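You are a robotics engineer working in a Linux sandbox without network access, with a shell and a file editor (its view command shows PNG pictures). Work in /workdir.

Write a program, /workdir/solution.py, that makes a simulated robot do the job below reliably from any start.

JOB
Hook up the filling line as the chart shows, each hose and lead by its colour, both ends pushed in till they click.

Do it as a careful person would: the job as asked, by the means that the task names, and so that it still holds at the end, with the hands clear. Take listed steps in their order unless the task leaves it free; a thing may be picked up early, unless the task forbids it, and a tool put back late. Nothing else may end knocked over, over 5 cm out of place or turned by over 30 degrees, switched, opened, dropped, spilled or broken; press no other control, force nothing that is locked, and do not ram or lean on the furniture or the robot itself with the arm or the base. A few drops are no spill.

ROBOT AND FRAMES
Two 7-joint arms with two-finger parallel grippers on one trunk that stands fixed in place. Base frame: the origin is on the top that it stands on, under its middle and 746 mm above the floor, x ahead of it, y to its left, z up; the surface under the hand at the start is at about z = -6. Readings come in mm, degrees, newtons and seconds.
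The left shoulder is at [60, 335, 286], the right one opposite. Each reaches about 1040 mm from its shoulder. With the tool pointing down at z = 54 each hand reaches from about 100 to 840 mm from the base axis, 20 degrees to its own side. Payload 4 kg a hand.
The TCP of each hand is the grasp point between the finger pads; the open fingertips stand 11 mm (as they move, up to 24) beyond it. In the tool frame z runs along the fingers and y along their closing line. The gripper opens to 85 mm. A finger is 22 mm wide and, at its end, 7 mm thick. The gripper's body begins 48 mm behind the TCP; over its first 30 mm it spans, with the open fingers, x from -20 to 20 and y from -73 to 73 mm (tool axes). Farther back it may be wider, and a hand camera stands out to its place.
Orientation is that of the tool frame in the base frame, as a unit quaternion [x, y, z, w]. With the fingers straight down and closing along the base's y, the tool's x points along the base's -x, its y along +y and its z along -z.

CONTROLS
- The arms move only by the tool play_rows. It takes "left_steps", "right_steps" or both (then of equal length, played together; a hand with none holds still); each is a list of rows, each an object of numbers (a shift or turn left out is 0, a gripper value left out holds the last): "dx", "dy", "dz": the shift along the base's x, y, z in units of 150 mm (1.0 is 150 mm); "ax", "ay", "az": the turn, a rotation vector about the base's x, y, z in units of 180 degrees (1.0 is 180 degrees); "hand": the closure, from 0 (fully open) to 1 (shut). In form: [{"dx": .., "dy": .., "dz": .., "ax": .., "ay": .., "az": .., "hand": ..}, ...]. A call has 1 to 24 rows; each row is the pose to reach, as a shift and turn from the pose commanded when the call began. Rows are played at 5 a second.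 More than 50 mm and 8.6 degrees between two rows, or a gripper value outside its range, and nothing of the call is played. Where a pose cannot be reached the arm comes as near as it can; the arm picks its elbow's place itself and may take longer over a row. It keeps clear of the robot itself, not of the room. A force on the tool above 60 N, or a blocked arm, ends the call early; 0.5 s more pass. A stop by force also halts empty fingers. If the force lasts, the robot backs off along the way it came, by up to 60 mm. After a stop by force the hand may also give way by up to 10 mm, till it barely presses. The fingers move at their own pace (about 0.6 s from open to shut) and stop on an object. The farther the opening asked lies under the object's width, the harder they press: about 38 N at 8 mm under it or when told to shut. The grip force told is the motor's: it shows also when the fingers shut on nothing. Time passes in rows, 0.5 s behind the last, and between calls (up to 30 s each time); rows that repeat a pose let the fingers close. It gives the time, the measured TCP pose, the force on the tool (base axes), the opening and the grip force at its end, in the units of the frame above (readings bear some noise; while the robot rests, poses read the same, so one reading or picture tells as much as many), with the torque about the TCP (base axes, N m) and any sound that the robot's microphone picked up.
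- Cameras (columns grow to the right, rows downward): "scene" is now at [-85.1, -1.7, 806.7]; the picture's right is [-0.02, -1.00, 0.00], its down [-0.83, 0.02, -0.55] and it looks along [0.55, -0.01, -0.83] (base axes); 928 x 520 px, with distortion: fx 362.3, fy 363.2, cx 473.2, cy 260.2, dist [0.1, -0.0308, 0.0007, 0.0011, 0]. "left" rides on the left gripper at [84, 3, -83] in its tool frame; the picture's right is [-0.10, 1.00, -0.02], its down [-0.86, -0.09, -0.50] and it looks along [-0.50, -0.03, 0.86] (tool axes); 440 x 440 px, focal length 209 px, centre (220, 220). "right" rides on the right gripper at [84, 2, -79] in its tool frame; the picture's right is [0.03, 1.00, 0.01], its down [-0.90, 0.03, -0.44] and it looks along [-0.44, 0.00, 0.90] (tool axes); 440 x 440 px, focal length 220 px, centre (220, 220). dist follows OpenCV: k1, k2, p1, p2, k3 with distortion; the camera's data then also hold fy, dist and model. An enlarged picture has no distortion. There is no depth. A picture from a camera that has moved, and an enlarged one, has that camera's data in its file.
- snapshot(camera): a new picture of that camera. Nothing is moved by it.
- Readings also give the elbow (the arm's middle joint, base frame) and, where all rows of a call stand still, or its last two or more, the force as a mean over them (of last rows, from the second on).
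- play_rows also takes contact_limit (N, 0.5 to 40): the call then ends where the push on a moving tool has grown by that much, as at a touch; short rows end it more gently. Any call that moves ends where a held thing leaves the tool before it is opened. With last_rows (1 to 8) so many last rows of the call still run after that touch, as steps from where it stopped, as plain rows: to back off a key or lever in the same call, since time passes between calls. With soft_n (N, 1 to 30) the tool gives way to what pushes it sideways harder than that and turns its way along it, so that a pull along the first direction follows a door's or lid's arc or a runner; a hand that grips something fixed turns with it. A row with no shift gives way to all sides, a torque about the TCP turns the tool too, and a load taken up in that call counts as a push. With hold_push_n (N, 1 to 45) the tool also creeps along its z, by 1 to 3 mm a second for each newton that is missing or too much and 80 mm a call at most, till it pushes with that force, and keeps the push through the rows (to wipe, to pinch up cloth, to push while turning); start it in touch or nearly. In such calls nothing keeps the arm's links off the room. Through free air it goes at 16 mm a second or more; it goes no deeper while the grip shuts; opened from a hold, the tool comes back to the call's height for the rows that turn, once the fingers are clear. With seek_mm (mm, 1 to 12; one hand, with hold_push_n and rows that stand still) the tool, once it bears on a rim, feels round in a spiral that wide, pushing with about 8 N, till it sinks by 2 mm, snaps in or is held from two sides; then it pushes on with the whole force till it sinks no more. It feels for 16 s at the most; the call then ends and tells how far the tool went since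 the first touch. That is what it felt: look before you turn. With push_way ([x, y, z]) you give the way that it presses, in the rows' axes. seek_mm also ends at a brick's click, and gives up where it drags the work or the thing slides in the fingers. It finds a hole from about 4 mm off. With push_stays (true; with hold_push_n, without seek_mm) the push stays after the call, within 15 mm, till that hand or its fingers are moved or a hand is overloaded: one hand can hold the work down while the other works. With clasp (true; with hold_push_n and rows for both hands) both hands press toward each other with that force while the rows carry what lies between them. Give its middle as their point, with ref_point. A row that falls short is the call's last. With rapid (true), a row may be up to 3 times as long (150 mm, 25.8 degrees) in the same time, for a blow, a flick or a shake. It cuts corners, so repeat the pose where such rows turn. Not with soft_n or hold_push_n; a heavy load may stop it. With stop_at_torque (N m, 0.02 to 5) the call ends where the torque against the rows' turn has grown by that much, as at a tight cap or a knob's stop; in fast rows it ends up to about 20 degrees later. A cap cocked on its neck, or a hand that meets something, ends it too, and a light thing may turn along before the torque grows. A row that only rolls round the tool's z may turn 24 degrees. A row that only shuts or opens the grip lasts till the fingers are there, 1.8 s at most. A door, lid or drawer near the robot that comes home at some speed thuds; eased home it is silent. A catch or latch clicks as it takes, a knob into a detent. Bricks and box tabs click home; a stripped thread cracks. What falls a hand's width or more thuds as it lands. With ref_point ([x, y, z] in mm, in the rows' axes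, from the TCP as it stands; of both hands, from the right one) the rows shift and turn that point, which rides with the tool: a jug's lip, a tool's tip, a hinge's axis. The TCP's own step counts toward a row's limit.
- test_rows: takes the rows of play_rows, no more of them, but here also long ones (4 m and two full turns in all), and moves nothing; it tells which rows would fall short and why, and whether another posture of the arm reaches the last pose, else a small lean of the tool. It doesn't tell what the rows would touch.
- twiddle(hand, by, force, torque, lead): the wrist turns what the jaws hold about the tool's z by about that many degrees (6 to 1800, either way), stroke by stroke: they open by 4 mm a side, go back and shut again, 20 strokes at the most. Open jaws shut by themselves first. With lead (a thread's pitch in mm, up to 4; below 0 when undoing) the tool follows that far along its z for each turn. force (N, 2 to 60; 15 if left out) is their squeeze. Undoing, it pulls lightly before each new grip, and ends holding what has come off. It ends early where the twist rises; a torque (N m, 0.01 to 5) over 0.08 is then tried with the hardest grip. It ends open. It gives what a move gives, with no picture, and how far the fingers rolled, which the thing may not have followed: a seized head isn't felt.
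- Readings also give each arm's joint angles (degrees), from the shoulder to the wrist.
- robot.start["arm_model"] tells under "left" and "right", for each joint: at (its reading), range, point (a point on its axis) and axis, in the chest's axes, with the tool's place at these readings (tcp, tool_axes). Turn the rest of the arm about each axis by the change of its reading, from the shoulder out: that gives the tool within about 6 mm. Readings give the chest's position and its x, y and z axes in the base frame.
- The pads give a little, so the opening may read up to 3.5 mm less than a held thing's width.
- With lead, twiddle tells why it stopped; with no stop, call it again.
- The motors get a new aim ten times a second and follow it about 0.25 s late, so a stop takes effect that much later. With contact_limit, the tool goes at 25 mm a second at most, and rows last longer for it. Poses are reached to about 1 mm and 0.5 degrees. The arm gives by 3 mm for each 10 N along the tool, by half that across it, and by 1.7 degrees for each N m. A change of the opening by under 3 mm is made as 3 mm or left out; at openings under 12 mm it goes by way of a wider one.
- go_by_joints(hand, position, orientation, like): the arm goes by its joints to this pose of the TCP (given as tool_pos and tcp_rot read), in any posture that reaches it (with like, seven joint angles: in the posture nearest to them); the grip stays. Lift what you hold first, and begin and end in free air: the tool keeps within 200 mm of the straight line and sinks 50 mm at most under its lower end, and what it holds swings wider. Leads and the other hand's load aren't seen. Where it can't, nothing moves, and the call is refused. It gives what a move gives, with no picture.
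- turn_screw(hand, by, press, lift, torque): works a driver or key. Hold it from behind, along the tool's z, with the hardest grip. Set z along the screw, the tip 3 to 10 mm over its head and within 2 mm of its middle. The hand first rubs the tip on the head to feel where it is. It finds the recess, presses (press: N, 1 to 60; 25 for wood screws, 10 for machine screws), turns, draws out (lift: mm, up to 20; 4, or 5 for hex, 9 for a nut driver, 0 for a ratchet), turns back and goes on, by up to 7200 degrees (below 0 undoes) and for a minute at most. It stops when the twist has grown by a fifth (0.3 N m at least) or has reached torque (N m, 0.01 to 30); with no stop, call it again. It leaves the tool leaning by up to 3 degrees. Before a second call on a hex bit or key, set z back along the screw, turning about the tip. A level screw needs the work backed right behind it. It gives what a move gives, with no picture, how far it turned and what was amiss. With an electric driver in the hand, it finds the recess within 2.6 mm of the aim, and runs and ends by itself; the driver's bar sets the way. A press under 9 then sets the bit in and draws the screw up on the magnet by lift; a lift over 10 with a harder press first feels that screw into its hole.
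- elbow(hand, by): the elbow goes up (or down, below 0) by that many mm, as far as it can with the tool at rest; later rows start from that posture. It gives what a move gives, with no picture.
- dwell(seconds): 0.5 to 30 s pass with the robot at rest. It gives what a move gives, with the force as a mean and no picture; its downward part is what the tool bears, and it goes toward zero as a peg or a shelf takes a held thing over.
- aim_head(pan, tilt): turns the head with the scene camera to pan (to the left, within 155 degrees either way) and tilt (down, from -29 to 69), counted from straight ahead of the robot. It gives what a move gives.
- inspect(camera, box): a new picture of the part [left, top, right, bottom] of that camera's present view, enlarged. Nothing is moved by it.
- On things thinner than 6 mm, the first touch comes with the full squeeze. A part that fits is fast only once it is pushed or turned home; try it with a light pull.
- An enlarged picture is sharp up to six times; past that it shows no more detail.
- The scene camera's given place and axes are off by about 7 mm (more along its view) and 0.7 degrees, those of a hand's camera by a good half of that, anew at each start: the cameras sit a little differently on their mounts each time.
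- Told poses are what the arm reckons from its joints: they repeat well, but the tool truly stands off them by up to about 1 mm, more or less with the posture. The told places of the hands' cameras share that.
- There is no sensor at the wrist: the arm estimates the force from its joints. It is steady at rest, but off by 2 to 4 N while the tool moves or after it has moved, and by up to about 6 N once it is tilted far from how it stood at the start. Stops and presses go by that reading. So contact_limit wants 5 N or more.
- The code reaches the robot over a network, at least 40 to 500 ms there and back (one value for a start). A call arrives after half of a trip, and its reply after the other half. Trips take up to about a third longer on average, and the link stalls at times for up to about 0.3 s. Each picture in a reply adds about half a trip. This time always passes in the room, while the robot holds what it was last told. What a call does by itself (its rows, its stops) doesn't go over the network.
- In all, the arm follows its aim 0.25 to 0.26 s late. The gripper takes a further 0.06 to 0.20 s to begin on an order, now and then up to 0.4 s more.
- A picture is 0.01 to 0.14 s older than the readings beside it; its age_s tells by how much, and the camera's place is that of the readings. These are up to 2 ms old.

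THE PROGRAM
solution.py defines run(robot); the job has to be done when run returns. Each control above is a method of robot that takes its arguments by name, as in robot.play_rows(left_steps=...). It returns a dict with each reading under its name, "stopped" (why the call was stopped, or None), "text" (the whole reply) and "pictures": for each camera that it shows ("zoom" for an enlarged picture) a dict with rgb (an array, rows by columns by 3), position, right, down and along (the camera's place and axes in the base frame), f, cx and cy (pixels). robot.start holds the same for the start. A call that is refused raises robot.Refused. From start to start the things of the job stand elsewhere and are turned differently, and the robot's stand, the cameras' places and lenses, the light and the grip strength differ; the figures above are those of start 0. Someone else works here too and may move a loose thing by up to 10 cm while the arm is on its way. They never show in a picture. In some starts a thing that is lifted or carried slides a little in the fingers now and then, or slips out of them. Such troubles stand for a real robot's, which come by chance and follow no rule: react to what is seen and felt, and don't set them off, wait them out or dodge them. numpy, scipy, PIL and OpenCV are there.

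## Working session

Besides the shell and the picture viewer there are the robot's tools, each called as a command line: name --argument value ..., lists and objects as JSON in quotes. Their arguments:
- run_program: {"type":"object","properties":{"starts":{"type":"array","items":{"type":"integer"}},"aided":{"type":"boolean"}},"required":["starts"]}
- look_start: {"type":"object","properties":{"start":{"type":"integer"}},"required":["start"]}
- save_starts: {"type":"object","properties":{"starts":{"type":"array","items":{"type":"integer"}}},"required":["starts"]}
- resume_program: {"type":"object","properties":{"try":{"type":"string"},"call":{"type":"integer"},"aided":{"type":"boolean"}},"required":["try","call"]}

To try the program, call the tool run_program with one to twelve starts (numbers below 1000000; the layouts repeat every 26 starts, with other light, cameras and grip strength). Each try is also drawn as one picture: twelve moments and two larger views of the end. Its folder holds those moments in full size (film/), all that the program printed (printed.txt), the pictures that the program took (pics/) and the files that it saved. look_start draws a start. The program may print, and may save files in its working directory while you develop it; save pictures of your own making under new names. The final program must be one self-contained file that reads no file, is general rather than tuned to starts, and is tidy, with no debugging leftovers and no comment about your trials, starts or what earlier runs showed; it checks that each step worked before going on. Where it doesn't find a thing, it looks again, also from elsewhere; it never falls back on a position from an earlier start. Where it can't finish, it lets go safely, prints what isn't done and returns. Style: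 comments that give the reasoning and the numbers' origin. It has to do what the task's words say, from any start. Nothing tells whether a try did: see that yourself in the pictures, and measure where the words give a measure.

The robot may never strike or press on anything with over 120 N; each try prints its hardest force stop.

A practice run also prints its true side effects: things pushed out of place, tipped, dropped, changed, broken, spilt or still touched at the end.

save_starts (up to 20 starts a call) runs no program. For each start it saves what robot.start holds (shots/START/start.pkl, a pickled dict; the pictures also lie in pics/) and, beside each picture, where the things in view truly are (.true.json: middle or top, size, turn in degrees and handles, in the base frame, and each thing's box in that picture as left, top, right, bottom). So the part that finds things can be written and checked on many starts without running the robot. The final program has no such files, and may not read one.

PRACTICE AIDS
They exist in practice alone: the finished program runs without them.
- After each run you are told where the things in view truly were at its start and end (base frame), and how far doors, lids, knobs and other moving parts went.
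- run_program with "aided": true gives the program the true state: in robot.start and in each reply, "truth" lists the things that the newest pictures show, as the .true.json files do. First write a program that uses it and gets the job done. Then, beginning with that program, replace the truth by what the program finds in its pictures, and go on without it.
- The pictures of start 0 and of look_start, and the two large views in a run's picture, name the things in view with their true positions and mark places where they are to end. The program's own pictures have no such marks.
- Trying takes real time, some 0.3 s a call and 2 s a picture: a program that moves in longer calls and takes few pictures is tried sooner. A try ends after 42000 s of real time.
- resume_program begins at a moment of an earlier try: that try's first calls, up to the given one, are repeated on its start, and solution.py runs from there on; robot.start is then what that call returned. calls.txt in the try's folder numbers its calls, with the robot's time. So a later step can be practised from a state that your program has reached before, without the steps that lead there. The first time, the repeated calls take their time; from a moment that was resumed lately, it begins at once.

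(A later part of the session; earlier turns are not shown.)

```bash
cd /workdir && ls && wc -l src/* && cat src/a_head.py src/b_view.py src/c_line.py
```

```text
dev.py
devrec.py
ex1.py
ex2.py
ex3.py
ex4.py
ex5.py
ex6.py
exhead.py
geo.py
kin.py
lib0.py
mont.py
pics
runs
shots
sock0.py
solution.py
src
start0
t1.py
t2.py
t3.py
v
  102 src/a_head.py
   55 src/b_view.py
   78 src/c_line.py
  374 src/d_kin.py
  156 src/e_survey.py
  765 total
"""Hook up the filling line as its chart shows.

The head camera finds the row of devices and the loose cords. The hand cameras read the chart
and measure the sockets. Each plug is then measured from close by, taken by its body, carried to
its socket, measured again in the fingers and pushed straight in till it clicks.

Lengths are in mm, angles in degrees, forces in newtons, all in the base frame unless told.
"""
import itertools
from collections import namedtuple

import cv2
import numpy as np
from scipy import ndimage
from scipy.optimize import least_squares, minimize
from scipy.spatial.transform import Rotation as Rot

HANDS = ("left", "right")
UP = np.array([0.0, 0.0, 1.0])
COLOURS = ("red", "yellow", "blue", "green", "white", "black")


class Trouble(Exception):
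    """A step did not work; the message says which."""


# ------------------------------------------------------------------------------ small geometry

def wrap(deg):
    return (deg + 180.0) % 360.0 - 180.0


def unit(v):
    v = np.asarray(v, float)
    return v / np.maximum(np.linalg.norm(v, axis=-1, keepdims=True), 1e-9)


def length(v):
    return np.linalg.norm(v, axis=-1)


def spin(axis, deg):
    """Rotation matrices (stacked like deg) about the axis 'x', 'y' or 'z'."""
    c, s = np.cos(np.radians(deg)), np.sin(np.radians(deg))
    i, j, k = {"x": (1, 2, 0), "y": (2, 0, 1), "z": (0, 1, 2)}[axis]
    m = np.zeros(np.shape(deg) + (3, 3))
    m[..., i, i] = m[..., j, j] = c
    m[..., j, i], m[..., i, j], m[..., k, k] = s, -s, 1.0
    return m


def turn(rotvec):
    return Rot.from_rotvec(rotvec, degrees=True).as_matrix()


def turn_vector(matrix):
    return Rot.from_matrix(matrix).as_rotvec(degrees=True)


def bearing(v):
    return float(np.degrees(np.arctan2(v[1], v[0])))


class Pose:
    """A frame: its origin and its axes (the columns of rot). a @ b chains two of them."""

    def __init__(self, pos, rot=np.eye(3)):
        self.pos, self.rot = np.array(pos, float), np.array(rot, float)

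    @classmethod
    def aimed(cls, pos, heading, rise=0.0, roll=0.0):
        """A frame whose x points to that heading and rises by that angle."""
        return cls(pos, spin("z", heading) @ spin("y", -rise) @ spin("x", roll))

    def __matmul__(self, other):
        return Pose(self.out(other.pos), self.rot @ other.rot)

    def inverse(self):
        return Pose(-self.pos @ self.rot, self.rot.T)

    def out(self, points):
        return np.asarray(points, float) @ self.rot.T + self.pos

    def into(self, points):
        return (np.asarray(points, float) - self.pos) @ self.rot

    def shifted(self, by):
        return Pose(self.pos + by, self.rot)

    @property
    def ahead(self):
        return self.rot[:, 0]

    @property
    def heading(self):
        return bearing(self.ahead)

    @property
    def rise(self):
        return float(np.degrees(np.arcsin(np.clip(self.rot[2, 0], -1, 1))))


# ------------------------------------------------------------------------------------ pictures

class View:
    """A picture with its camera. The camera's frame has x right, y down and z along the view."""

    def __init__(self, picture):
        self.rgb = picture["rgb"]
        u, _, vt = np.linalg.svd(np.array([picture[k] for k in ("right", "down", "along")], float).T)
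        self.told = self.pose = Pose(picture["position"], u @ vt)
        self.focal = np.array([picture["f"], picture.get("fy", picture["f"])], float)
        # The told centre counts from the picture's corner, the arrays from its first pixel's middle.
        self.centre = np.array([picture["cx"], picture["cy"]], float) - 0.5
        self.dist = np.array(picture.get("dist", np.zeros(5)), float)
        self.size = np.array(self.rgb.shape[1::-1])
        self.hidden = np.zeros(self.rgb.shape[:2], np.uint8)  # 1 where the robot itself shows

    def project(self, points):
        c = self.pose.into(points)
        xy = c[..., :2] / np.maximum(c[..., 2:], 1e-2)
        if self.dist.any():
            k1, k2, p1, p2, k3 = self.dist[:5]
            x, y = xy[..., 0], xy[..., 1]
            r2 = np.minimum(x * x + y * y, 3.0)  # the polynomial folds back outside the picture
            k = 1 + r2 * (k1 + r2 * (k2 + r2 * k3))
            xy = np.stack([x * k + 2 * p1 * x * y + p2 * (r2 + 2 * x * x),
                           y * k + 2 * p2 * x * y + p1 * (r2 + 2 * y * y)], -1)
        return xy * self.focal + self.centre

    def pixels_per_mm(self, points):
        return self.focal[0] / np.maximum(self.pose.into(points)[..., 2], 1.0)

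    def sample(self, points):
        """The colours at a grid of points in the room, and whether the picture shows each."""
        uv = np.clip(self.project(points), -10, 1e4).astype(np.float32)
        rgb = cv2.remap(self.rgb.astype(np.float32), uv, None, cv2.INTER_LINEAR, borderMode=cv2.BORDER_REPLICATE)
        return rgb, cv2.remap(self.hidden, uv, None, cv2.INTER_NEAREST, borderValue=1) == 0


def ramp(x, zero, one):
    return np.clip((x - zero) / (one - zero), 0.0, 1.0)


def tints(ratio):
    """How much each pixel looks like each colour (0 to 1), given as its ratio to the grey bench.
    Against the bench the cords' hues lie within 8 degrees of those below in any light, their
    saturation is over 0.4, white is 1.4 times as bright or more and black under half as bright."""
    hue, sat, val = cv2.split(cv2.cvtColor(ratio.astype(np.float32), cv2.COLOR_RGB2HSV))
    vivid = ramp(sat, 0.17, 0.33) * ramp(val, 0.3, 0.45)
    out = {name: vivid * ramp(abs(wrap(hue - middle)), width + 8, width)
           for name, middle, width in (("red", 3, 16), ("yellow", 46, 17), ("green", 135, 32), ("blue", 217, 25))}
    out["white"] = ramp(ratio.min(-1), 1.15, 1.35) * ramp(sat, 0.3, 0.18)
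    out["black"] = ramp(val, 0.74, 0.56) * ramp(sat, 0.4, 0.25)
    return out


# ---------------------------------------------------------------------------- the row of devices

# The line's frame: origin on the bench under the urn's socket, x into the devices, y to the left
# of one who faces them. These are the devices' own sizes, measured in pictures; they say where to
# look and what to keep clear of. Each socket's true place is measured before it is used.
# name: (left edge, right edge, depth, height, colour)
DEVICES = {
    "URN": (28, -28, 65, 80, "black"),
    "FILTER": (-75, -175, 96, 80, "blue"),
    "PUMP": (-190, -435, 118, 80, "white"),
    "NOZZLES": (-445, -548, 40, 80, "green"),
    "SWITCH": (-562, -627, 72, 80, "yellow"),
    "BATTERY": (-637, -707, 137, 90, "black"),
}
# Taller things as boxes (near, far, right, left, height): the pump's heads, the filter's cartridge,
# the nozzles' stand, the start button and the chart.
TALL = [(30, 100, -340, -200, 110), (20, 80, -152, -98, 180), (55, 140, -540, -450, 165),
        (15, 55, -615, -575, 105), (160, 330, -500, -60, 420)]
URN_AXIS, URN_RADIUS, URN_HEIGHT = (110.0, 0.0), 78.0, 305.0
WALL = 330.0

# The sockets in the order of the chart and of the row: (label, place along the row, hole's radius).
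Socket = namedtuple("Socket", "label y hole")
SOCKETS = [Socket("URN OUT", 0, 4.5), Socket("FILTER IN", -100, 4.5), Socket("FILTER OUT", -150, 4.5),
           Socket("PUMP IN", -220, 4.5), Socket("PUMP A", -265, 4.5), Socket("PUMP B", -310, 4.5),
           Socket("PUMP START", -360, 2.25), Socket("PUMP POWER", -405, 3.25),
           Socket("NOZZLES A", -470, 4.5), Socket("NOZZLES B", -520, 4.5),
           Socket("SWITCH START", -590, 2.25), Socket("BATTERY POWER", -665, 3.25)]
SOCKET_HEIGHT = 45.0
SOCKET_PLACES = np.array([(0.0, s.y, SOCKET_HEIGHT) for s in SOCKETS])


def distance_to_line(p):
    """From points in the line's frame to the nearest device, the chart or the wall."""
    x, y, z = p[..., 0], p[..., 1], p[..., 2]
    beside_urn = np.hypot(x - URN_AXIS[0], y - URN_AXIS[1]) - URN_RADIUS
    nearest = np.minimum(WALL - x, np.hypot(np.maximum(beside_urn, 0), np.maximum(z - URN_HEIGHT, 0)))
    for near, far, right, left, height in TALL + [(0, d, r, l, h) for l, r, d, h, _ in DEVICES.values()]:
        nearest = np.minimum(nearest, np.sqrt((x - np.clip(x, near, far)) ** 2 + (y - np.clip(y, right, left)) ** 2
                                              + np.maximum(z - height, 0) ** 2))
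    return nearest


def find_line(view):
    """The line's frame to about 20 mm, from the run of the devices' colours; None if not seen."""
    cell, top = 5.0, 80.0
    axis = np.arange(-1100, 1100, cell)
    x, y = np.meshgrid(axis, axis, indexing="ij")
    rgb, shown = view.sample(np.stack([x, y, np.full_like(x, top)], -1))
    bench = np.median(rgb[shown & (np.hypot(x, y) < 400)], axis=0)
    maps = {name: cv2.GaussianBlur(m * shown, (0, 0), 1.2) for name, m in tints(rgb / bench).items()}
    spots = [(colour, np.array([(d, a, z) for a in np.linspace(left - 6, right + 6, 7) for d, z in (
        (0, 4), (0, 30), (6, height), (depth - 16, height), (depth - 4, height))]))
             for left, right, depth, height, colour in DEVICES.values()]

    def match(origins, heading):
        shares = []
        for colour, spot in spots:
            ray = np.pad(origins, ((0, 0), (0, 1)))[:, None] + spot @ spin("z", heading).T - view.pose.pos
            on_map = view.pose.pos[:2] + ray[..., :2] * (top - view.pose.pos[2]) / ray[..., 2:]
            shares.append(ndimage.map_coordinates(maps[colour], ((on_map - axis[0]) / cell).T, order=1).mean(0))
        return np.mean(shares, axis=0)

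    # The filter is the only broad blue thing, so every heading is tried round such places.
    blue = np.argwhere(cv2.blur(maps["blue"], (5, 5))[::2, ::2] > 0.7) * 2 * cell + axis[0]
    if not len(blue):
        return None
    tries = []
    for heading in range(-180, 180, 2):
        origins = blue - spin("z", heading)[:2, :2] @ (12, -125)
        scores = match(origins, heading)
        tries.append((scores.max(), *origins[scores.argmax()], heading))
    first = np.array(max(tries)[1:])
    best = minimize(lambda p: -match(p[None, :2], p[2])[0], first, method="Nelder-Mead",
                    options={"initial_simplex": first + np.vstack([np.zeros(3), np.diag([10, 10, 2])])})
    return Pose.aimed([*best.x[:2], 0.0], best.x[2]) if -best.fun > 0.4 else None
```

```bash
cd /workdir && cat src/d_kin.py
```

```text
# ---------------------------------------------------------------------------------- the arms

class Kinematics:
    """One arm. With all joints at zero it points straight up and its axes are z, y, z, y, z, y, z."""

    def __init__(self, model, chest):
        points = np.array(model["point"] + [model["tcp"]], float) + chest
        axes = np.array(model["axis"], float)
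        tool = np.array(model["tool_axes"], float).T
        for i in range(7):
            back = turn(-model["at"][i] * unit(axes[i]))
            points[i + 1:] = (points[i + 1:] - points[i]) @ back.T + points[i]
            axes[i + 1:] = axes[i + 1:] @ back.T
            tool = back @ tool
        self.sign = np.sign(axes[np.arange(7), [2, 1, 2, 1, 2, 1, 2]])
        self.root, self.links, self.tool = points[0], np.diff(points, axis=0), np.round(tool)
        self.low, self.high = np.array(model["range"], float).T
        self.shoulder = np.array([points[0, 0], points[0, 1], points[1, 2]])
        self.upper, self.fore, self.hand = np.diff(points[1::2, 2])

    def forward(self, q):
        """The seven joints' points and the TCP (..., 8, 3), and the tool's axes."""
        q = np.asarray(q, float) * self.sign
        rot = np.eye(3)
        points = [np.broadcast_to(self.root, q.shape[:-1] + (3,))]
        for i, axis in enumerate("zyzyzyz"):
            rot = rot @ spin(axis, q[..., i])
            points.append(points[-1] + rot @ self.links[i])
        return np.stack(points, -2), rot @ self.tool

    def margin(self, q):
        """How far the joint nearest to its stop is from it."""
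        return np.minimum(q - self.low, self.high - q).min(-1)

    @staticmethod
    def _zyz(m, flip):
        first = np.arctan2(flip * m[:, 1, 2], flip * m[:, 0, 2])
        middle = flip * np.arccos(np.clip(m[:, 2, 2], -1, 1))
        last = np.arctan2(flip * m[:, 2, 1], -flip * m[:, 2, 0])
        return np.degrees(np.stack([first, middle, last], -1))

    def postures(self, tool):
        """All postures that put the TCP there: the elbow swung round the line from the shoulder
        to the wrist, with the shoulder and the wrist each folded either way."""
        swing, shoulder_flip, wrist_flip = (g.ravel() for g in np.meshgrid(
            np.radians(np.arange(-80, 81, 8.0)), (1.0, -1.0), (1.0, -1.0)))
        wrist = tool.pos - tool.rot[:, 2] * self.hand
        aim = np.tile(wrist, (len(swing), 1))
        # The closed form leaves out the joints' sideways offsets (13 mm); two more rounds mend that.
        for _ in range(3):
            span = length(aim - self.shoulder)
            way = (aim - self.shoulder) / span[:, None]
            bend = np.arccos(np.clip((span ** 2 - self.upper ** 2 - self.fore ** 2)
                                     / (2 * self.upper * self.fore), -1, 1))
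            lift = np.arctan2(self.fore * np.sin(bend), self.upper + self.fore * np.cos(bend))
            side = unit(np.cross([0, 0, 1.0], unit(wrist - self.shoulder)))
            up = unit(np.cross(way, side))
            out = np.cos(swing)[:, None] * up + np.sin(swing)[:, None] * np.cross(up, way)
            along = np.cos(lift)[:, None] * way + np.sin(lift)[:, None] * out
            hinge = np.cross(out, way)
            upper = np.stack([np.cross(hinge, along), hinge, along], -1)
            rest = (upper @ spin("y", np.degrees(bend))).transpose(0, 2, 1) @ tool.rot @ self.tool.T
            q = np.c_[self._zyz(upper, shoulder_flip), np.degrees(bend), self._zyz(rest, wrist_flip)] * self.sign
            miss = tool.pos - self.forward(q)[0][:, 7]
            aim += miss
        return q[(length(miss) < 2) & (self.margin(q) > 4)]


def fingertip(gap):
    """How far the fingertips stand beyond the TCP. They swing on 57 mm links: 11 open, 24 shut."""
    return np.sqrt(57.15 ** 2 - (gap / 2 - 5.4) ** 2) - 33.2


def hand_balls(gap):
    """Balls (x, y, z, radius) in the tool's frame that cover the fingers, gripper and cameras."""
    tip, half = fingertip(gap), gap / 2
    balls = [(0, 0, -100, 44), (0, 0, -140, 48), (50, 0, -100, 24), (88, 0, -92, 30), (50, 28, -160, 32), (50, -28, -160, 32)]
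    for side in (1, -1):
        balls += [(x, side * (half + 3.5), tip - z, 4) for x in (-7, 7) for z in (4, 22)]
        balls += [(0, side * (half + 14), tip - 52, 17), (0, side * 20, -58, 21), (0, side * 54, -66, 21)]
    return np.array(balls, float)


def finger_solids(gap):
    """The corners of the fingers' parts in the tool's frame, to mask them in the hand's pictures."""
    tip, half = fingertip(gap), gap / 2
    parts = [(13, [(half - 1.5, tip + 2.5), (half + 10, tip + 2.5), (half - 1.5, tip - 40), (half + 15, tip - 40)]),
             (22, [(half - 1, tip - 35), (half + 18, tip - 35), (half + 36, tip - 50), (78, -75), (0, -75)]),
             (22, [(0, -46), (45, -46), (45, -75), (0, -75)])]
    return [np.array([(x, side * y, z) for x in (-wide, wide) for y, z in outline], float)
            for wide, outline in parts for side in (1, -1)]


def to_segment(points, a, b):
    share = np.clip(((points - a) * (b - a)).sum(-1) / np.maximum(((b - a) ** 2).sum(-1), 1e-9), 0, 1)
    return length(points - a - share[..., None] * (b - a))


# The head's mast as capsules (end, end, radius): its foot with the turning plate, and its pole.
MAST = [(np.array([0, 0, 0.0]), np.array([0, 0, 90.0]), 56), (np.array([-40, 0, 105.0]), np.array([50, 0, 105.0]), 30),
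        (np.array([-10, 0, 110.0]), np.array([-100, 0, 800.0]), 30)]
PAD_HALF = 11.0  # half a finger's width
FREE_HEIGHT = 100.0  # the TCP travels at least so high over the bench, clear of all cords


class Arm:
    """One arm: its readings, its planning and its moves."""

    def __init__(self, rig, name):
        start = rig.robot.start
        self.rig, self.name = rig, name
        self.kin = Kinematics(start["arm_model"][name], np.array(start["chest position"]))
        self.aim = self.pose  # the commanded pose, from which rows count
        self.lens = View(start["pictures"][name])
        self.mount = self.pose.inverse() @ self.lens.told
        self.mount_error = Pose(np.zeros(3))  # the camera's true place, in the frame of its told one

    def _read(self, what):
        return np.array(self.rig.readings[f"{self.name}_{what}"], float)

    @property
    def pose(self):
        return Pose(self._read("tool_pos"), Rot.from_quat(self._read("tcp_rot")).as_matrix())

    @property
    def joints(self):
        return self._read("joint angles")

    @property
    def force(self):
        return self._read("wrist_force")

    @property
    def gap(self):
        return float(self._read("finger_gap"))

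    @property
    def other(self):
        return self.rig.arms[HANDS[1 - HANDS.index(self.name)]]

    def capsules(self):
        """Column, shoulder, upper arm, forearm and hand as they stand: (end, end, radius)."""
        p = self.kin.forward(self.joints)[0]
        foot = np.append(self.kin.shoulder[:2], 0.0)
        return [(foot, p[1], 50), (p[1], p[1], 72), (p[1], p[3], 58), (p[3], p[5], 58), (p[5], p[6], 58), (p[6], p[7], 100)]

    # --- planning

    def clearance(self, q, gap):
        """Free room round the arm's links and round its hand, for each posture."""
        p, rot = self.kin.forward(q)
        balls = hand_balls(gap)
        hand = p[:, 7, None] + np.einsum("nij,kj->nki", rot, balls[:, :3])
        links = np.stack([p[:, a] + s * (p[:, b] - p[:, a]) for a, b, shares in (
            (1, 3, (0.4, 0.6, 0.8, 1.0)), (3, 5, (0.25, 0.5, 0.75, 1.0)), (5, 6, (0.35, 0.7))) for s in shares], 1)
        points = np.concatenate([links, hand], 1)
        # The links are 45 mm in radius and up to 70 over a joint; 10 more allow for the elbow's drift.
        radii = np.concatenate([[58, 58, 62, 78, 60, 55, 55, 66, 52, 50], balls[:, 3]])
        room = self.rig.room_distance(points)
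        for a, b, radius in MAST + self.other.capsules():
            room = np.minimum(room, to_segment(points, a, b) - radius - 10)
        own = [(a, b, r) for a, b, r in self.capsules()[:2]] + [(p[:, 1, None], p[:, 3, None], 50)]
        for a, b, radius in own:
            room[:, 7:] = np.minimum(room[:, 7:], to_segment(points[:, 7:], a, b) - radius - 10)
        room -= radii
        return room[:, :10].min(1), room[:, 10:].min(1)

    def options(self, tool, gap):
        """The clear postures for a pose, with a cost for being near a stop, a singularity or a thing."""
        q = self.kin.postures(tool)
        q = q[(q[:, 3] > 16) & (abs(q[:, 5]) > 8)]
        if not len(q):
            return q, np.zeros(0)
        links, hand = self.clearance(q, gap)
        cost = (3 * ramp(self.kin.margin(q), 18, 4) ** 2 + 2 * ramp(abs(q[:, 5]), 25, 8) ** 2
                + 2 * ramp(q[:, 3], 45, 16) ** 2 + 3 * ramp(links, 50, 0) ** 2)
        clear = (links > 0) & (hand > 0)
        return q[clear], cost[clear]

    def plan(self, tools, gap, from_here=False):
        """The cheapest smooth run of postures through these poses as (cost, postures), or None.
        The cost is roughly in seconds. With from_here, the first follows smoothly on the present one."""
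        last, total, steps = self.joints[None], np.zeros(1), []
        for tool in tools:
            q, cost = self.options(tool, gap)
            if not len(q):
                return None
            change = abs(q[:, None] - last[None])
            through = total + change.max(-1) / 40 + length(change) / 60
            if steps or from_here:
                through = through + np.where(change.max(-1) > 45, np.inf, (change.max(-1) / 30) ** 2)
            last, total = q, through.min(1) + cost * 4 / (len(tools) + 3)
            if not np.isfinite(total).any():
                return None
            steps.append((q, through.argmin(1)))
        k, run = total.argmin(), []
        for q, came_from in reversed(steps):
            run.insert(0, q[k])
            k = came_from[k]
        return total.min(), run

    def _way_is_clear(self, a, b, floor, least):
        q = np.linspace(a, b, int(abs(b - a).max() / 2.5) + 2)
        if self.kin.forward(q)[0][:, 7, 2].min() < floor:
            return False
        return np.minimum(*self.clearance(q, self.gap)).min() >= least

    def _routes(self, goal):
        """Clear ways to a posture, straight in the joints or by way of one or two others; short ones first."""
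        here = self.joints
        ends = np.array([here, goal])
        floor = min(self.rig.bench + FREE_HEIGHT, *(self.kin.forward(ends)[0][:, 7, 2] - 5))
        least = min(5.0, np.minimum(*self.clearance(ends, self.gap)).min() - 1)
        rng = np.random.default_rng(0)
        ways = []
        for count, spread in itertools.product((1, 2), (8, 15, 30, 60)):
            for _ in range(150):
                via = here + np.sort(rng.uniform(0, 1, (count, 1)), 0) * (goal - here) + rng.normal(0, spread, (count, 7))
                ways.append(np.vstack([here, np.clip(via, self.kin.low + 12, self.kin.high - 6), goal]))
        for way in [ends] + sorted(ways, key=lambda w: (length(np.diff(w, axis=0)) + 15).sum()):
            if all(self._way_is_clear(a, b, floor, least) for a, b in zip(way, way[1:])):
                yield way

    # --- moving

    def _by_joints(self, q, tool=None):
        if tool is None:
            points, rot = self.kin.forward(q)
            tool = Pose(points[7], rot)
        reply = self.rig.call("go_by_joints", hand=self.name, position=tool.pos.tolist(),
                              orientation=Rot.from_matrix(tool.rot).as_quat().tolist(), like=q.tolist())
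        self.aim = self.pose if reply["stopped"] else tool
        if reply["stopped"]:
            raise Trouble(f"the {self.name} arm was stopped: {reply['stopped']}")

    def travel(self, goal, tool=None):
        """Go to a posture through free air, in legs so short that the robot keeps to the checked way."""
        for attempt in range(3):
            way = next(itertools.islice(self._routes(goal), attempt, None), None)
            if way is None:
                break
            legs = []
            for a, b in zip(way, way[1:]):
                # The last joint only rolls the tool, so its legs may be longer.
                count = int(np.ceil(max(abs(b - a)[:6].max() / 50, abs(b - a)[6] / 120, 0.1)))
                legs += list(np.linspace(a, b, count + 1)[1:])
            try:
                for q in legs[:-1]:
                    self._by_joints(q)
                self._by_joints(goal, tool)
                return
            except self.rig.robot.Refused as refusal:
                print(f"The {self.name} arm tries another way: {refusal}")
        raise Trouble(f"the {self.name} arm finds no clear way")

    def go(self, tool):
        """Go to a pose through free air; False if no clear posture reaches it."""
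        plan = self.plan([tool], self.gap)
        if plan:
            self.travel(plan[1][0], tool)
        return plan is not None

    def glide(self, *tools, step=20.0, gap=None, limit=None):
        """Move the tool through these poses on straight lines, step mm a row. With a limit it stops
        where it meets that force. True if it got to the end."""
        poses, last = [], self.aim
        for tool in tools:
            shift, rotvec = tool.pos - last.pos, turn_vector(tool.rot @ last.rot.T)
            count = int(np.ceil(max(length(shift) / step, length(rotvec) / 6.0, 0.1)))
            poses += [Pose(last.pos + s * shift, turn(s * rotvec) @ last.rot) for s in np.arange(1, count + 1) / count]
            last = tool
        for first in range(0, len(poses), 24):
            part, rows = poses[first:first + 24], []
            for pose in part:
                numbers = np.r_[(pose.pos - self.aim.pos) / 150, turn_vector(pose.rot @ self.aim.rot.T) / 180]
                rows.append(dict(zip(("dx", "dy", "dz", "ax", "ay", "az"), numbers.tolist())))
                if gap is not None:
                    rows[-1]["hand"] = float(np.clip(1 - gap / 85, 0, 1))
            guard = {} if limit is None else {"contact_limit": limit}
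            if self.rig.call("play_rows", **{f"{self.name}_steps": rows}, **guard)["stopped"]:
                self.aim = self.pose
                return False
            self.aim = part[-1]
        return True

    def set_gap(self, gap):
        if gap == 0 or abs(self.gap - gap) > 2.5:
            self.glide(self.aim, self.aim, gap=gap)

    def rise(self):
        """Straight up to the height of free travel."""
        lack = self.rig.bench + FREE_HEIGHT + 25 - self.aim.pos[2]
        if lack > 20:
            self.glide(self.aim.shifted(lack * UP))

    def park(self):
        """Fold the arm over its own column: there it hides nothing and is out of the other's way."""
        here = self.joints
        rests = [np.array([j1, j2, j3, 72.0, j5, j6, np.clip(here[6], -165, 165)])
                 for j1, j2, j3 in ((0, -24, 0), (165, 24, 165), (-165, 24, -165))
                 for j5, j6 in ((0, 105), (165, -105), (-165, -105))]
        goal = min(rests, key=lambda q: length(q - here))
        if abs(goal - here).max() > 8:
            self.rise()
            self.travel(goal)


class Rig:
    """The robot: its newest readings, what it heard, its cameras and the room round it."""

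    def __init__(self, robot):
        self.robot, self.readings, self.heard = robot, dict(robot.start), ""
        self.arms = {name: Arm(self, name) for name in HANDS}
        self.head = View(robot.start["pictures"]["scene"])
        self.line = None

    def call(self, control, **arguments):
        reply = getattr(self.robot, control)(**arguments)
        self.readings.update(reply)
        self.heard += str(reply.get("heard") or "")
        return reply

    @property
    def bench(self):
        return 0.0 if self.line is None else self.line.pos[2]

    def room_distance(self, points):
        if self.line is None:
            return np.full(points.shape[:-1], 1e3)
        return distance_to_line(self.line.into(points))

    def look(self, camera, points=None, margin=0.0):
        """A new picture; with points, enlarged to hold them and so many mm round them."""
        arm = self.arms.get(camera)
        if points is None:
            view = View(self.call("snapshot", camera=camera)["pictures"][camera])
            if arm is None:
                self.head = view
        else:
            lens = self.head if arm is None else arm.lens
            if arm is not None:
                lens.pose = arm.pose @ arm.mount @ arm.mount_error
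            points = np.atleast_2d(points)
            uv, pad = lens.project(points), margin * lens.pixels_per_mm(points)[:, None]
            low, high = np.clip((uv - pad).min(0), 0, lens.size), np.clip((uv + pad).max(0), 0, lens.size)
            half = np.maximum((high - low) / 2, lens.size / 12)  # past six times it gets no sharper
            middle = np.clip((low + high) / 2, half, lens.size - half)
            box = np.round(np.r_[middle - half, middle + half]).astype(int).tolist()
            view = View(self.call("inspect", camera=camera, box=box)["pictures"]["zoom"])
        if arm is not None:
            view.pose = view.told @ arm.mount_error
        self._mask_robot(view, arm)
        return view

    def _mask_robot(self, view, own):
        """Mark where the robot shows, for its white arms and black fingers look like the leads."""
        solids, capsules = [], list(MAST)
        for arm in self.arms.values():
            capsules += arm.capsules()[:3] if arm is own else arm.capsules()
            x, y, _ = arm.kin.shoulder
            solids.append(np.array([(x + a, y + b, self.bench) for a in (-62, 62) for b in (-62, 62)]))  # its foot plate
        if own is not None:
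            solids += [own.pose.out(corners) for corners in finger_solids(own.gap)]
        for corners in solids:
            if view.pose.into(corners)[:, 2].min() > 5:
                cv2.fillConvexPoly(view.hidden, cv2.convexHull(view.project(corners).astype(np.int32)), 1)
        ball = unit(np.array([p for p in itertools.product((-1, 0, 1), repeat=3) if any(p)]))
        for a, b, radius in capsules:
            for centre in np.linspace(a, b, int(2 * length(b - a) / radius) + 1):
                corners = centre + 1.08 * radius * ball
                if view.pose.into(corners)[:, 2].min() > 60:
                    cv2.fillConvexPoly(view.hidden, cv2.convexHull(view.project(corners).astype(np.int32)), 1)
```

```bash
cd /workdir && cat src/e_survey.py ex6.py devrec.py dev.py mont.py; ls runs runs/013_start24 runs/013_start24/pics
```

```text
# --------------------------------------------------------------------- measuring the sockets

RING = 8.5  # each socket is a dark hole in a grey disc; this much of the disc's 10.5 mm is plain
FINGERS_DOWN = np.diag([-1.0, 1.0, -1.0])
TRAVEL_GAP = 34.0


def face_grid(line, left, right, top, bottom, cell, depth=0.0):
    y, z = np.meshgrid(np.arange(left, right, -cell), np.arange(top, bottom, -cell))
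    return line.out(np.stack([np.full_like(y, depth), y, z], -1))


def socket_likeness(view, grid, cell, hole):
    """At each point of a grid on the devices' fronts, how well a socket fits there (up to 1)."""
    rgb, shown = view.sample(grid)
    half = int(RING / cell)
    radius = np.hypot(*np.mgrid[-half:half + 1, -half:half + 1]) * cell
    inside = (radius < RING).astype(np.float32)
    inside /= inside.sum()
    pattern = ramp(radius, hole - 0.4, hole + 0.4)
    pattern -= (pattern * inside).sum()
    pattern /= np.sqrt((pattern ** 2 * inside).sum())
    grey = rgb.mean(-1)
    spread = cv2.filter2D(grey ** 2, -1, inside) - cv2.filter2D(grey, -1, inside) ** 2
    likeness = cv2.filter2D(grey, -1, (pattern * inside).astype(np.float32)) / np.sqrt(np.maximum(spread, 0) + 9)
    return likeness * shown


def find_socket(view, line, place, hole, reach):
    """Where the view shows the socket that is expected within reach of that place; None if it doesn't."""
    cell, span = 0.2, reach + RING + 1
    x, y, z = line.into(place)
    grid = face_grid(line, y + span, y - span, z + span, z - span, cell, x)
    likeness = socket_likeness(view, grid, cell, hole) * (length(grid - place) < reach)
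    if likeness.max() < 0.7:
        return None
    weight = np.maximum(likeness - (likeness.max() - 0.03), 0)
    found = (grid * weight[..., None]).sum((0, 1)) / weight.sum()
    return found if length(found - place) < reach - 0.5 else None


def match_row(view, line):
    """The line's frame to about 2 mm from a view of many sockets. They look alike, so the whole
    uneven pattern is matched at once. None if fewer than five fit."""
    cell, left, top = 0.8, 90.0, 115.0
    grid = face_grid(line, left, -760, top, -25, cell)
    near = {hole: cv2.blur(cv2.dilate(ramp(socket_likeness(view, grid, cell, hole), 0.55, 0.75), np.ones((7, 7))), (5, 5))
            for hole in {s.hole for s in SOCKETS}}
    middle, eye = SOCKET_PLACES.mean(0), line.into(view.pose.pos)
    shifts = np.mgrid[-51:52:3, -44:45:2, -18:19:3].reshape(3, -1).T
    best = (0.0,)
    for heading in np.arange(-5, 5.1, 0.5):
        rot, score = spin("z", heading), 0.0
        for socket, place in zip(SOCKETS, SOCKET_PLACES):
            ray = rot @ (place - middle) + middle + shifts - eye
            seen = eye - ray * eye[0] / ray[:, :1]
            score = score + ndimage.map_coordinates(near[socket.hole], [(top - seen[:, 2]) / cell, (left - seen[:, 1]) / cell], order=1)
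        if score.max() > best[0]:
            best = (score.max(), Pose(middle - rot @ middle + shifts[score.argmax()], rot))
    return line @ best[1] if best[0] > 4.5 else None


def viewing_pose(arm, target, heading, lean, distance):
    """The tool's pose from which its camera sees the target, a little clear of the fingertips
    (they begin 34 degrees off the tool's z)."""
    rot = spin("z", heading) @ spin("y", -lean) @ FINGERS_DOWN
    return Pose(target - rot @ (arm.mount.pos + distance * spin("y", -22.0)[:, 2]), rot)


class Survey:
    """All sightings of sockets. One fit to them gives the line's frame, each socket's place and
    how each hand camera truly sits, which is told only to about 4 mm."""

    def __init__(self, rig):
        self.rig = rig
        self.views = []  # (hand's number, the camera's told pose)
        self.sightings = []  # (view's number, socket's number, x / z and y / z in the camera)
        self.offsets = np.zeros_like(SOCKET_PLACES)

    def socket(self, k):
        """The socket's frame: the middle of its mouth, x pointing in."""
        return self.rig.line @ Pose(SOCKET_PLACES[k] + self.offsets[k])

    def add(self, arm, view, reach):
        """Take in the sockets that a view shows and tell how many they are."""
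        before = len(self.sightings)
        for k, socket in enumerate(SOCKETS):
            place = self.socket(k).pos
            slant = unit(place - view.pose.pos) @ self.rig.line.ahead
            corners = place + self.rig.line.rot[:, 1] * np.array([[-11.0], [11.0]]) + UP * np.array([[[-11.0]], [[11.0]]])
            if slant > 0.35 and view.sample(corners)[1].all():
                found = find_socket(view, self.rig.line, place, socket.hole, reach)
                if found is not None:
                    ray = view.pose.into(found)
                    self.sightings.append((len(self.views), k, *(ray[:2] / ray[2])))
        if len(self.sightings) > before:
            self.views.append((HANDS.index(arm.name), view.told))
            self._fit()
        return len(self.sightings) - before

    def _fit(self):
        data = np.array(self.sightings)
        view, socket = data[:, :2].astype(int).T
        hand = np.array([self.views[v][0] for v in view])
        eyes, axes = (np.array([getattr(self.views[v][1], part) for v in view]) for part in ("pos", "rot"))

        def split(p):
            return Pose.aimed(p[:3], p[3]), p[4:16].reshape(2, 6), p[16:52].reshape(-1, 3), p[52:].reshape(-1, 3)

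        def misfit(p):
            line, mounts, offsets, sags = split(p)
            c = np.einsum("ni,nij->nj", line.out(SOCKET_PLACES + offsets)[socket] - eyes - sags[view], axes)
            c = np.einsum("ni,nij->nj", c - mounts[hand, :3], turn(mounts[:, 3:])[hand])
            miss = (c[:, :2] / c[:, 2:] - data[:, 2:]) / 0.001  # half a pixel of an enlarged picture
            miss /= (1 + (miss / 3) ** 2) ** 0.375  # a false sighting counts for little
            # The other terms say how far each is expected to be off: the mounts by 2.5 mm and
            # 0.3 degrees an axis, the sockets by 0.6 mm and the arm's own reckoning by 0.4 mm.
            return np.r_[miss.ravel(), (mounts / np.repeat([2.5, 0.3], 3)).ravel(), offsets.ravel() / 0.6, sags.ravel() / 0.4]

        first = np.r_[self.rig.line.pos, self.rig.line.heading, np.zeros(48 + 3 * len(self.views))]
        self.rig.line, mounts, self.offsets, _ = split(least_squares(misfit, first).x)
        for name, mount in zip(HANDS, mounts):
            self.rig.arms[name].mount_error = Pose(mount[:3], turn(mount[3:]))

    def _look(self, arm, socket, heading, lean, distance, width=None):
        line = self.rig.line
        target = self.socket(socket).pos
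        for less in (0, 10, 20):  # a steeper view where the arm can't reach the first
            if arm.go(viewing_pose(arm, target, line.heading + heading, lean - less, distance)):
                points = None if width is None else target + np.outer([-width, width], line.rot[:, 1])
                return self.rig.look(arm.name, points, 14)
        return None

    def measure(self, arm):
        """Look at the sockets with one hand: first at the whole row, then at its middle from several sides."""
        nearer = min((4, 7), key=lambda k: abs(length(self.socket(k).pos - arm.kin.shoulder) - 520))
        for socket, lean, distance in ((nearer, 30, 290), (5, 35, 330), (6, 20, 260), (3, 30, 290)):
            view = self._look(arm, socket, 0, lean, distance)
            line = view and match_row(view, self.rig.line)
            if line is not None:
                self.rig.line = line
                if self.add(arm, view, 7) >= 4:
                    break
        else:
            raise Trouble(f"the {arm.name} hand does not find the sockets")
        side = 1 if arm.name == "left" else -1
        good = 0
        for heading, lean in ((0, 50), (-35 * side, 20), (0, 12), (45 * side, 25), (20 * side, 35), (-15 * side, 35)):
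            view = self._look(arm, nearer, heading, lean, 200, 92)
            good += view is not None and self.add(arm, view, 9) >= 2
            if good == 4:
                break
        if good < 2:
            raise Trouble(f"the {arm.name} hand sees the sockets from too few sides")


def run(robot):
    rig=Rig(robot);rig.line=find_line(rig.head);print(rig.line.pos,rig.line.heading)
    for a in rig.arms.values(): a.set_gap(TRAVEL_GAP);a.park()
    rig.call('aim_head',pan=0.0,tilt=55.0)
    rig.line=find_line(rig.look('scene'));print(rig.line.pos,rig.line.heading)
    L=rig.line
    rig.look('scene',L.out([(170,-60,110),(170,-500,110),(290,-60,400),(290,-500,400)]),20)
    rig.look('scene',L.out([(0,250,0),(0,-330,0),(-420,250,0),(-420,-330,0)]),10)
    rig.look('scene',L.out([(0,-880,0),(0,-300,0),(-420,-880,0),(-420,-300,0)]),10)
    S=Survey(rig)
    for a in rig.arms.values():
        S.measure(a);L=rig.line
        if a.name=='left':
            a.go(viewing_pose(a,L.out([220,-270,270]),L.heading,55,400))
            rig.look('left',L.out([(170,-60,110),(170,-500,110),(290,-60,400),(290,-500,400)]),20)
        a.park()
        print(a.name,L.pos,round(L.heading,2),a.mount_error.pos,turn_vector(a.mount_error.rot),len(S.views),len(S.sightings))
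    print(S.offsets.T)
    _pk.dump(dict(line=(L.pos,L.heading),views=[(h,p.pos,p.rot) for h,p in S.views],sight=S.sightings,mounts={a.name:(a.mount_error.pos,a.mount_error.rot) for a in rig.arms.values()}),open('survey.pkl','wb'))


# ---- dev recorder
import pickle as _pk, time as _time
class _Rec:
    def __init__(s,r):
        s._r=r;s.start=r.start;s.Refused=r.Refused;s.log=[];s._add('start',{},r.start);s.wall={}
    def _add(s,n,a,rep):
        d={k:v for k,v in rep.items() if k not in('pictures','text')}
        d['pictures']={c:{k:v for k,v in p.items() if k!='rgb'} for c,p in rep.get('pictures',{}).items()}
        s.log.append((n,a,d))
    def __getattr__(s,n):
        def f(**a):
            t=_time.time();rep=getattr(s._r,n)(**a);s._add(n,a,rep)
            w=s.wall.setdefault(n,[0,0]);w[0]+=1;w[1]=round(w[1]+_time.time()-t,1)
            return rep
        return f
_inner=run
def run(robot):
    global REC
    REC=_Rec(robot);t=_time.time();np.set_printoptions(precision=2,suppress=True,linewidth=170)
    try:_inner(REC)
    finally:
        _pk.dump(REC.log,open('log.pkl','wb'));print('wall',round(_time.time()-t),REC.wall)
import glob,pickle,json,sys,time
for f in sorted(glob.glob('/workdir/src/*.py')): exec(compile(open(f).read(),f,'exec'))
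from mont import mont
def start(s): return pickle.load(open(f'/workdir/shots/{s}/start.pkl','rb'))
np.set_printoptions(precision=2,suppress=True,linewidth=170)
import sys,cv2,numpy as np
def mont(ims,cols,out,scale=1):
    ims=[cv2.resize(i,None,fx=scale,fy=scale,interpolation=cv2.INTER_AREA if scale<1 else cv2.INTER_CUBIC) if scale!=1 else i for i in ims]
    h=max(i.shape[0] for i in ims);w=max(i.shape[1] for i in ims)
    rows=(len(ims)+cols-1)//cols
    M=np.zeros((rows*h,cols*w,3),np.uint8)
    for k,i in enumerate(ims):
        if i.ndim==2:i=cv2.cvtColor(i,cv2.COLOR_GRAY2BGR)
        M[k//cols*h:k//cols*h+i.shape[0],k%cols*w:k%cols*w+i.shape[1]]=i
    cv2.imwrite(out,M)
if __name__=='__main__':
    mont([cv2.imread(f) for f in sys.argv[4:]],int(sys.argv[2]),sys.argv[1],float(sys.argv[3]))
runs:
002_start1
004_start24
005_start24
006_start24
007_start24
008_start24
009_start24
010_start24
011_start24
012_start24
013_start10
013_start24

runs/013_start24:
calls.txt
film
film.png
log.pkl
pics
printed.txt
solution.py
survey.pkl

runs/013_start24/pics:
000_left.json
000_left.png
000_right.json
000_right.png
000_scene.json
000_scene.png
009_scene.json
009_scene.png
010_zoom.json
010_zoom.png
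011_zoom.json
011_zoom.png
012_zoom.json
012_zoom.png
016_left.json
016_left.png
018_zoom.json
018_zoom.png
022_zoom.json
022_zoom.png
025_zoom.json
025_zoom.png
027_zoom.json
027_zoom.png
030_zoom.json
030_zoom.png
037_right.json
037_right.png
039_zoom.json
039_zoom.png
042_zoom.json
042_zoom.png
044_zoom.json
044_zoom.png
047_zoom.json
047_zoom.png
```

```bash
cd /workdir && python3 mont.py v/a.png 2 1 runs/013_start24/pics/009_scene.png runs/013_start24/pics/010_zoom.png runs/013_start24/pics/011_zoom.png runs/013_start24/pics/012_zoom.png && python3 -c "
import cv2,glob
for f in sorted(glob.glob('runs/013_start24/pics/*.png')): print(f,cv2.imread(f).shape)"; ls runs/013_start10/pics; cat runs/013_start24/calls.txt | cut -c1-100
```

```text
runs/013_start24/pics/000_left.png (440, 440, 3)
runs/013_start24/pics/000_right.png (440, 440, 3)
runs/013_start24/pics/000_scene.png (520, 928, 3)
runs/013_start24/pics/009_scene.png (520, 928, 3)
runs/013_start24/pics/010_zoom.png (518, 928, 3)
runs/013_start24/pics/011_zoom.png (518, 928, 3)
runs/013_start24/pics/012_zoom.png (518, 928, 3)
runs/013_start24/pics/016_left.png (440, 440, 3)
runs/013_start24/pics/018_zoom.png (440, 440, 3)
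runs/013_start24/pics/022_zoom.png (440, 440, 3)
runs/013_start24/pics/025_zoom.png (440, 440, 3)
runs/013_start24/pics/027_zoom.png (440, 440, 3)
runs/013_start24/pics/030_zoom.png (440, 440, 3)
runs/013_start24/pics/037_right.png (440, 440, 3)
runs/013_start24/pics/039_zoom.png (440, 440, 3)
runs/013_start24/pics/042_zoom.png (440, 440, 3)
runs/013_start24/pics/044_zoom.png (440, 440, 3)
runs/013_start24/pics/047_zoom.png (440, 440, 3)
000_left.json
000_left.png
000_right.json
000_right.png
000_scene.json
000_scene.png
009_scene.json
009_scene.png
010_zoom.json
010_zoom.png
011_zoom.json
011_zoom.png
012_zoom.json
012_zoom.png
019_left.json
019_left.png
021_zoom.json
021_zoom.png
024_zoom.json
024_zoom.png
026_zoom.json
026_zoom.png
028_zoom.json
028_zoom.png
032_zoom.json
032_zoom.png
039_right.json
039_right.png
041_zoom.json
041_zoom.png
043_zoom.json
043_zoom.png
046_zoom.json
046_zoom.png
048_zoom.json
048_zoom.png
1 1.6 s play_rows
2 3.9 s go_by_joints
3 5.5 s play_rows
4 8.1 s go_by_joints
5 10.6 s go_by_joints
6 11.7 s aim_head
7 11.8 s snapshot
8 12.2 s inspect
9 12.3 s inspect
10 12.4 s inspect
11 14.9 s go_by_joints
12 17.3 s go_by_joints
13 17.4 s snapshot
14 20.5 s go_by_joints
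15 20.6 s inspect
16 22.9 s go_by_joints
17 26.2 s go_by_joints
18 26.3 s inspect
19 28.2 s go_by_joints
20 28.4 s inspect
21 31.1 s go_by_joints
22 31.2 s inspect
23 33.8 s go_by_joints
24 33.8 s inspect
25 36.5 s go_by_joints
26 39.1 s go_by_joints
27 41.9 s go_by_joints
28 44.7 s go_by_joints
29 44.8 s snapshot
30 47.5 s go_by_joints
31 47.5 s inspect
32 52.1 s go_by_joints
33 52.2 s inspect
34 54.4 s go_by_joints
35 54.5 s inspect
36 58.2 s go_by_joints
37 58.3 s inspect
38 60.6 s go_by_joints
39 62.8 s go_by_joints
```

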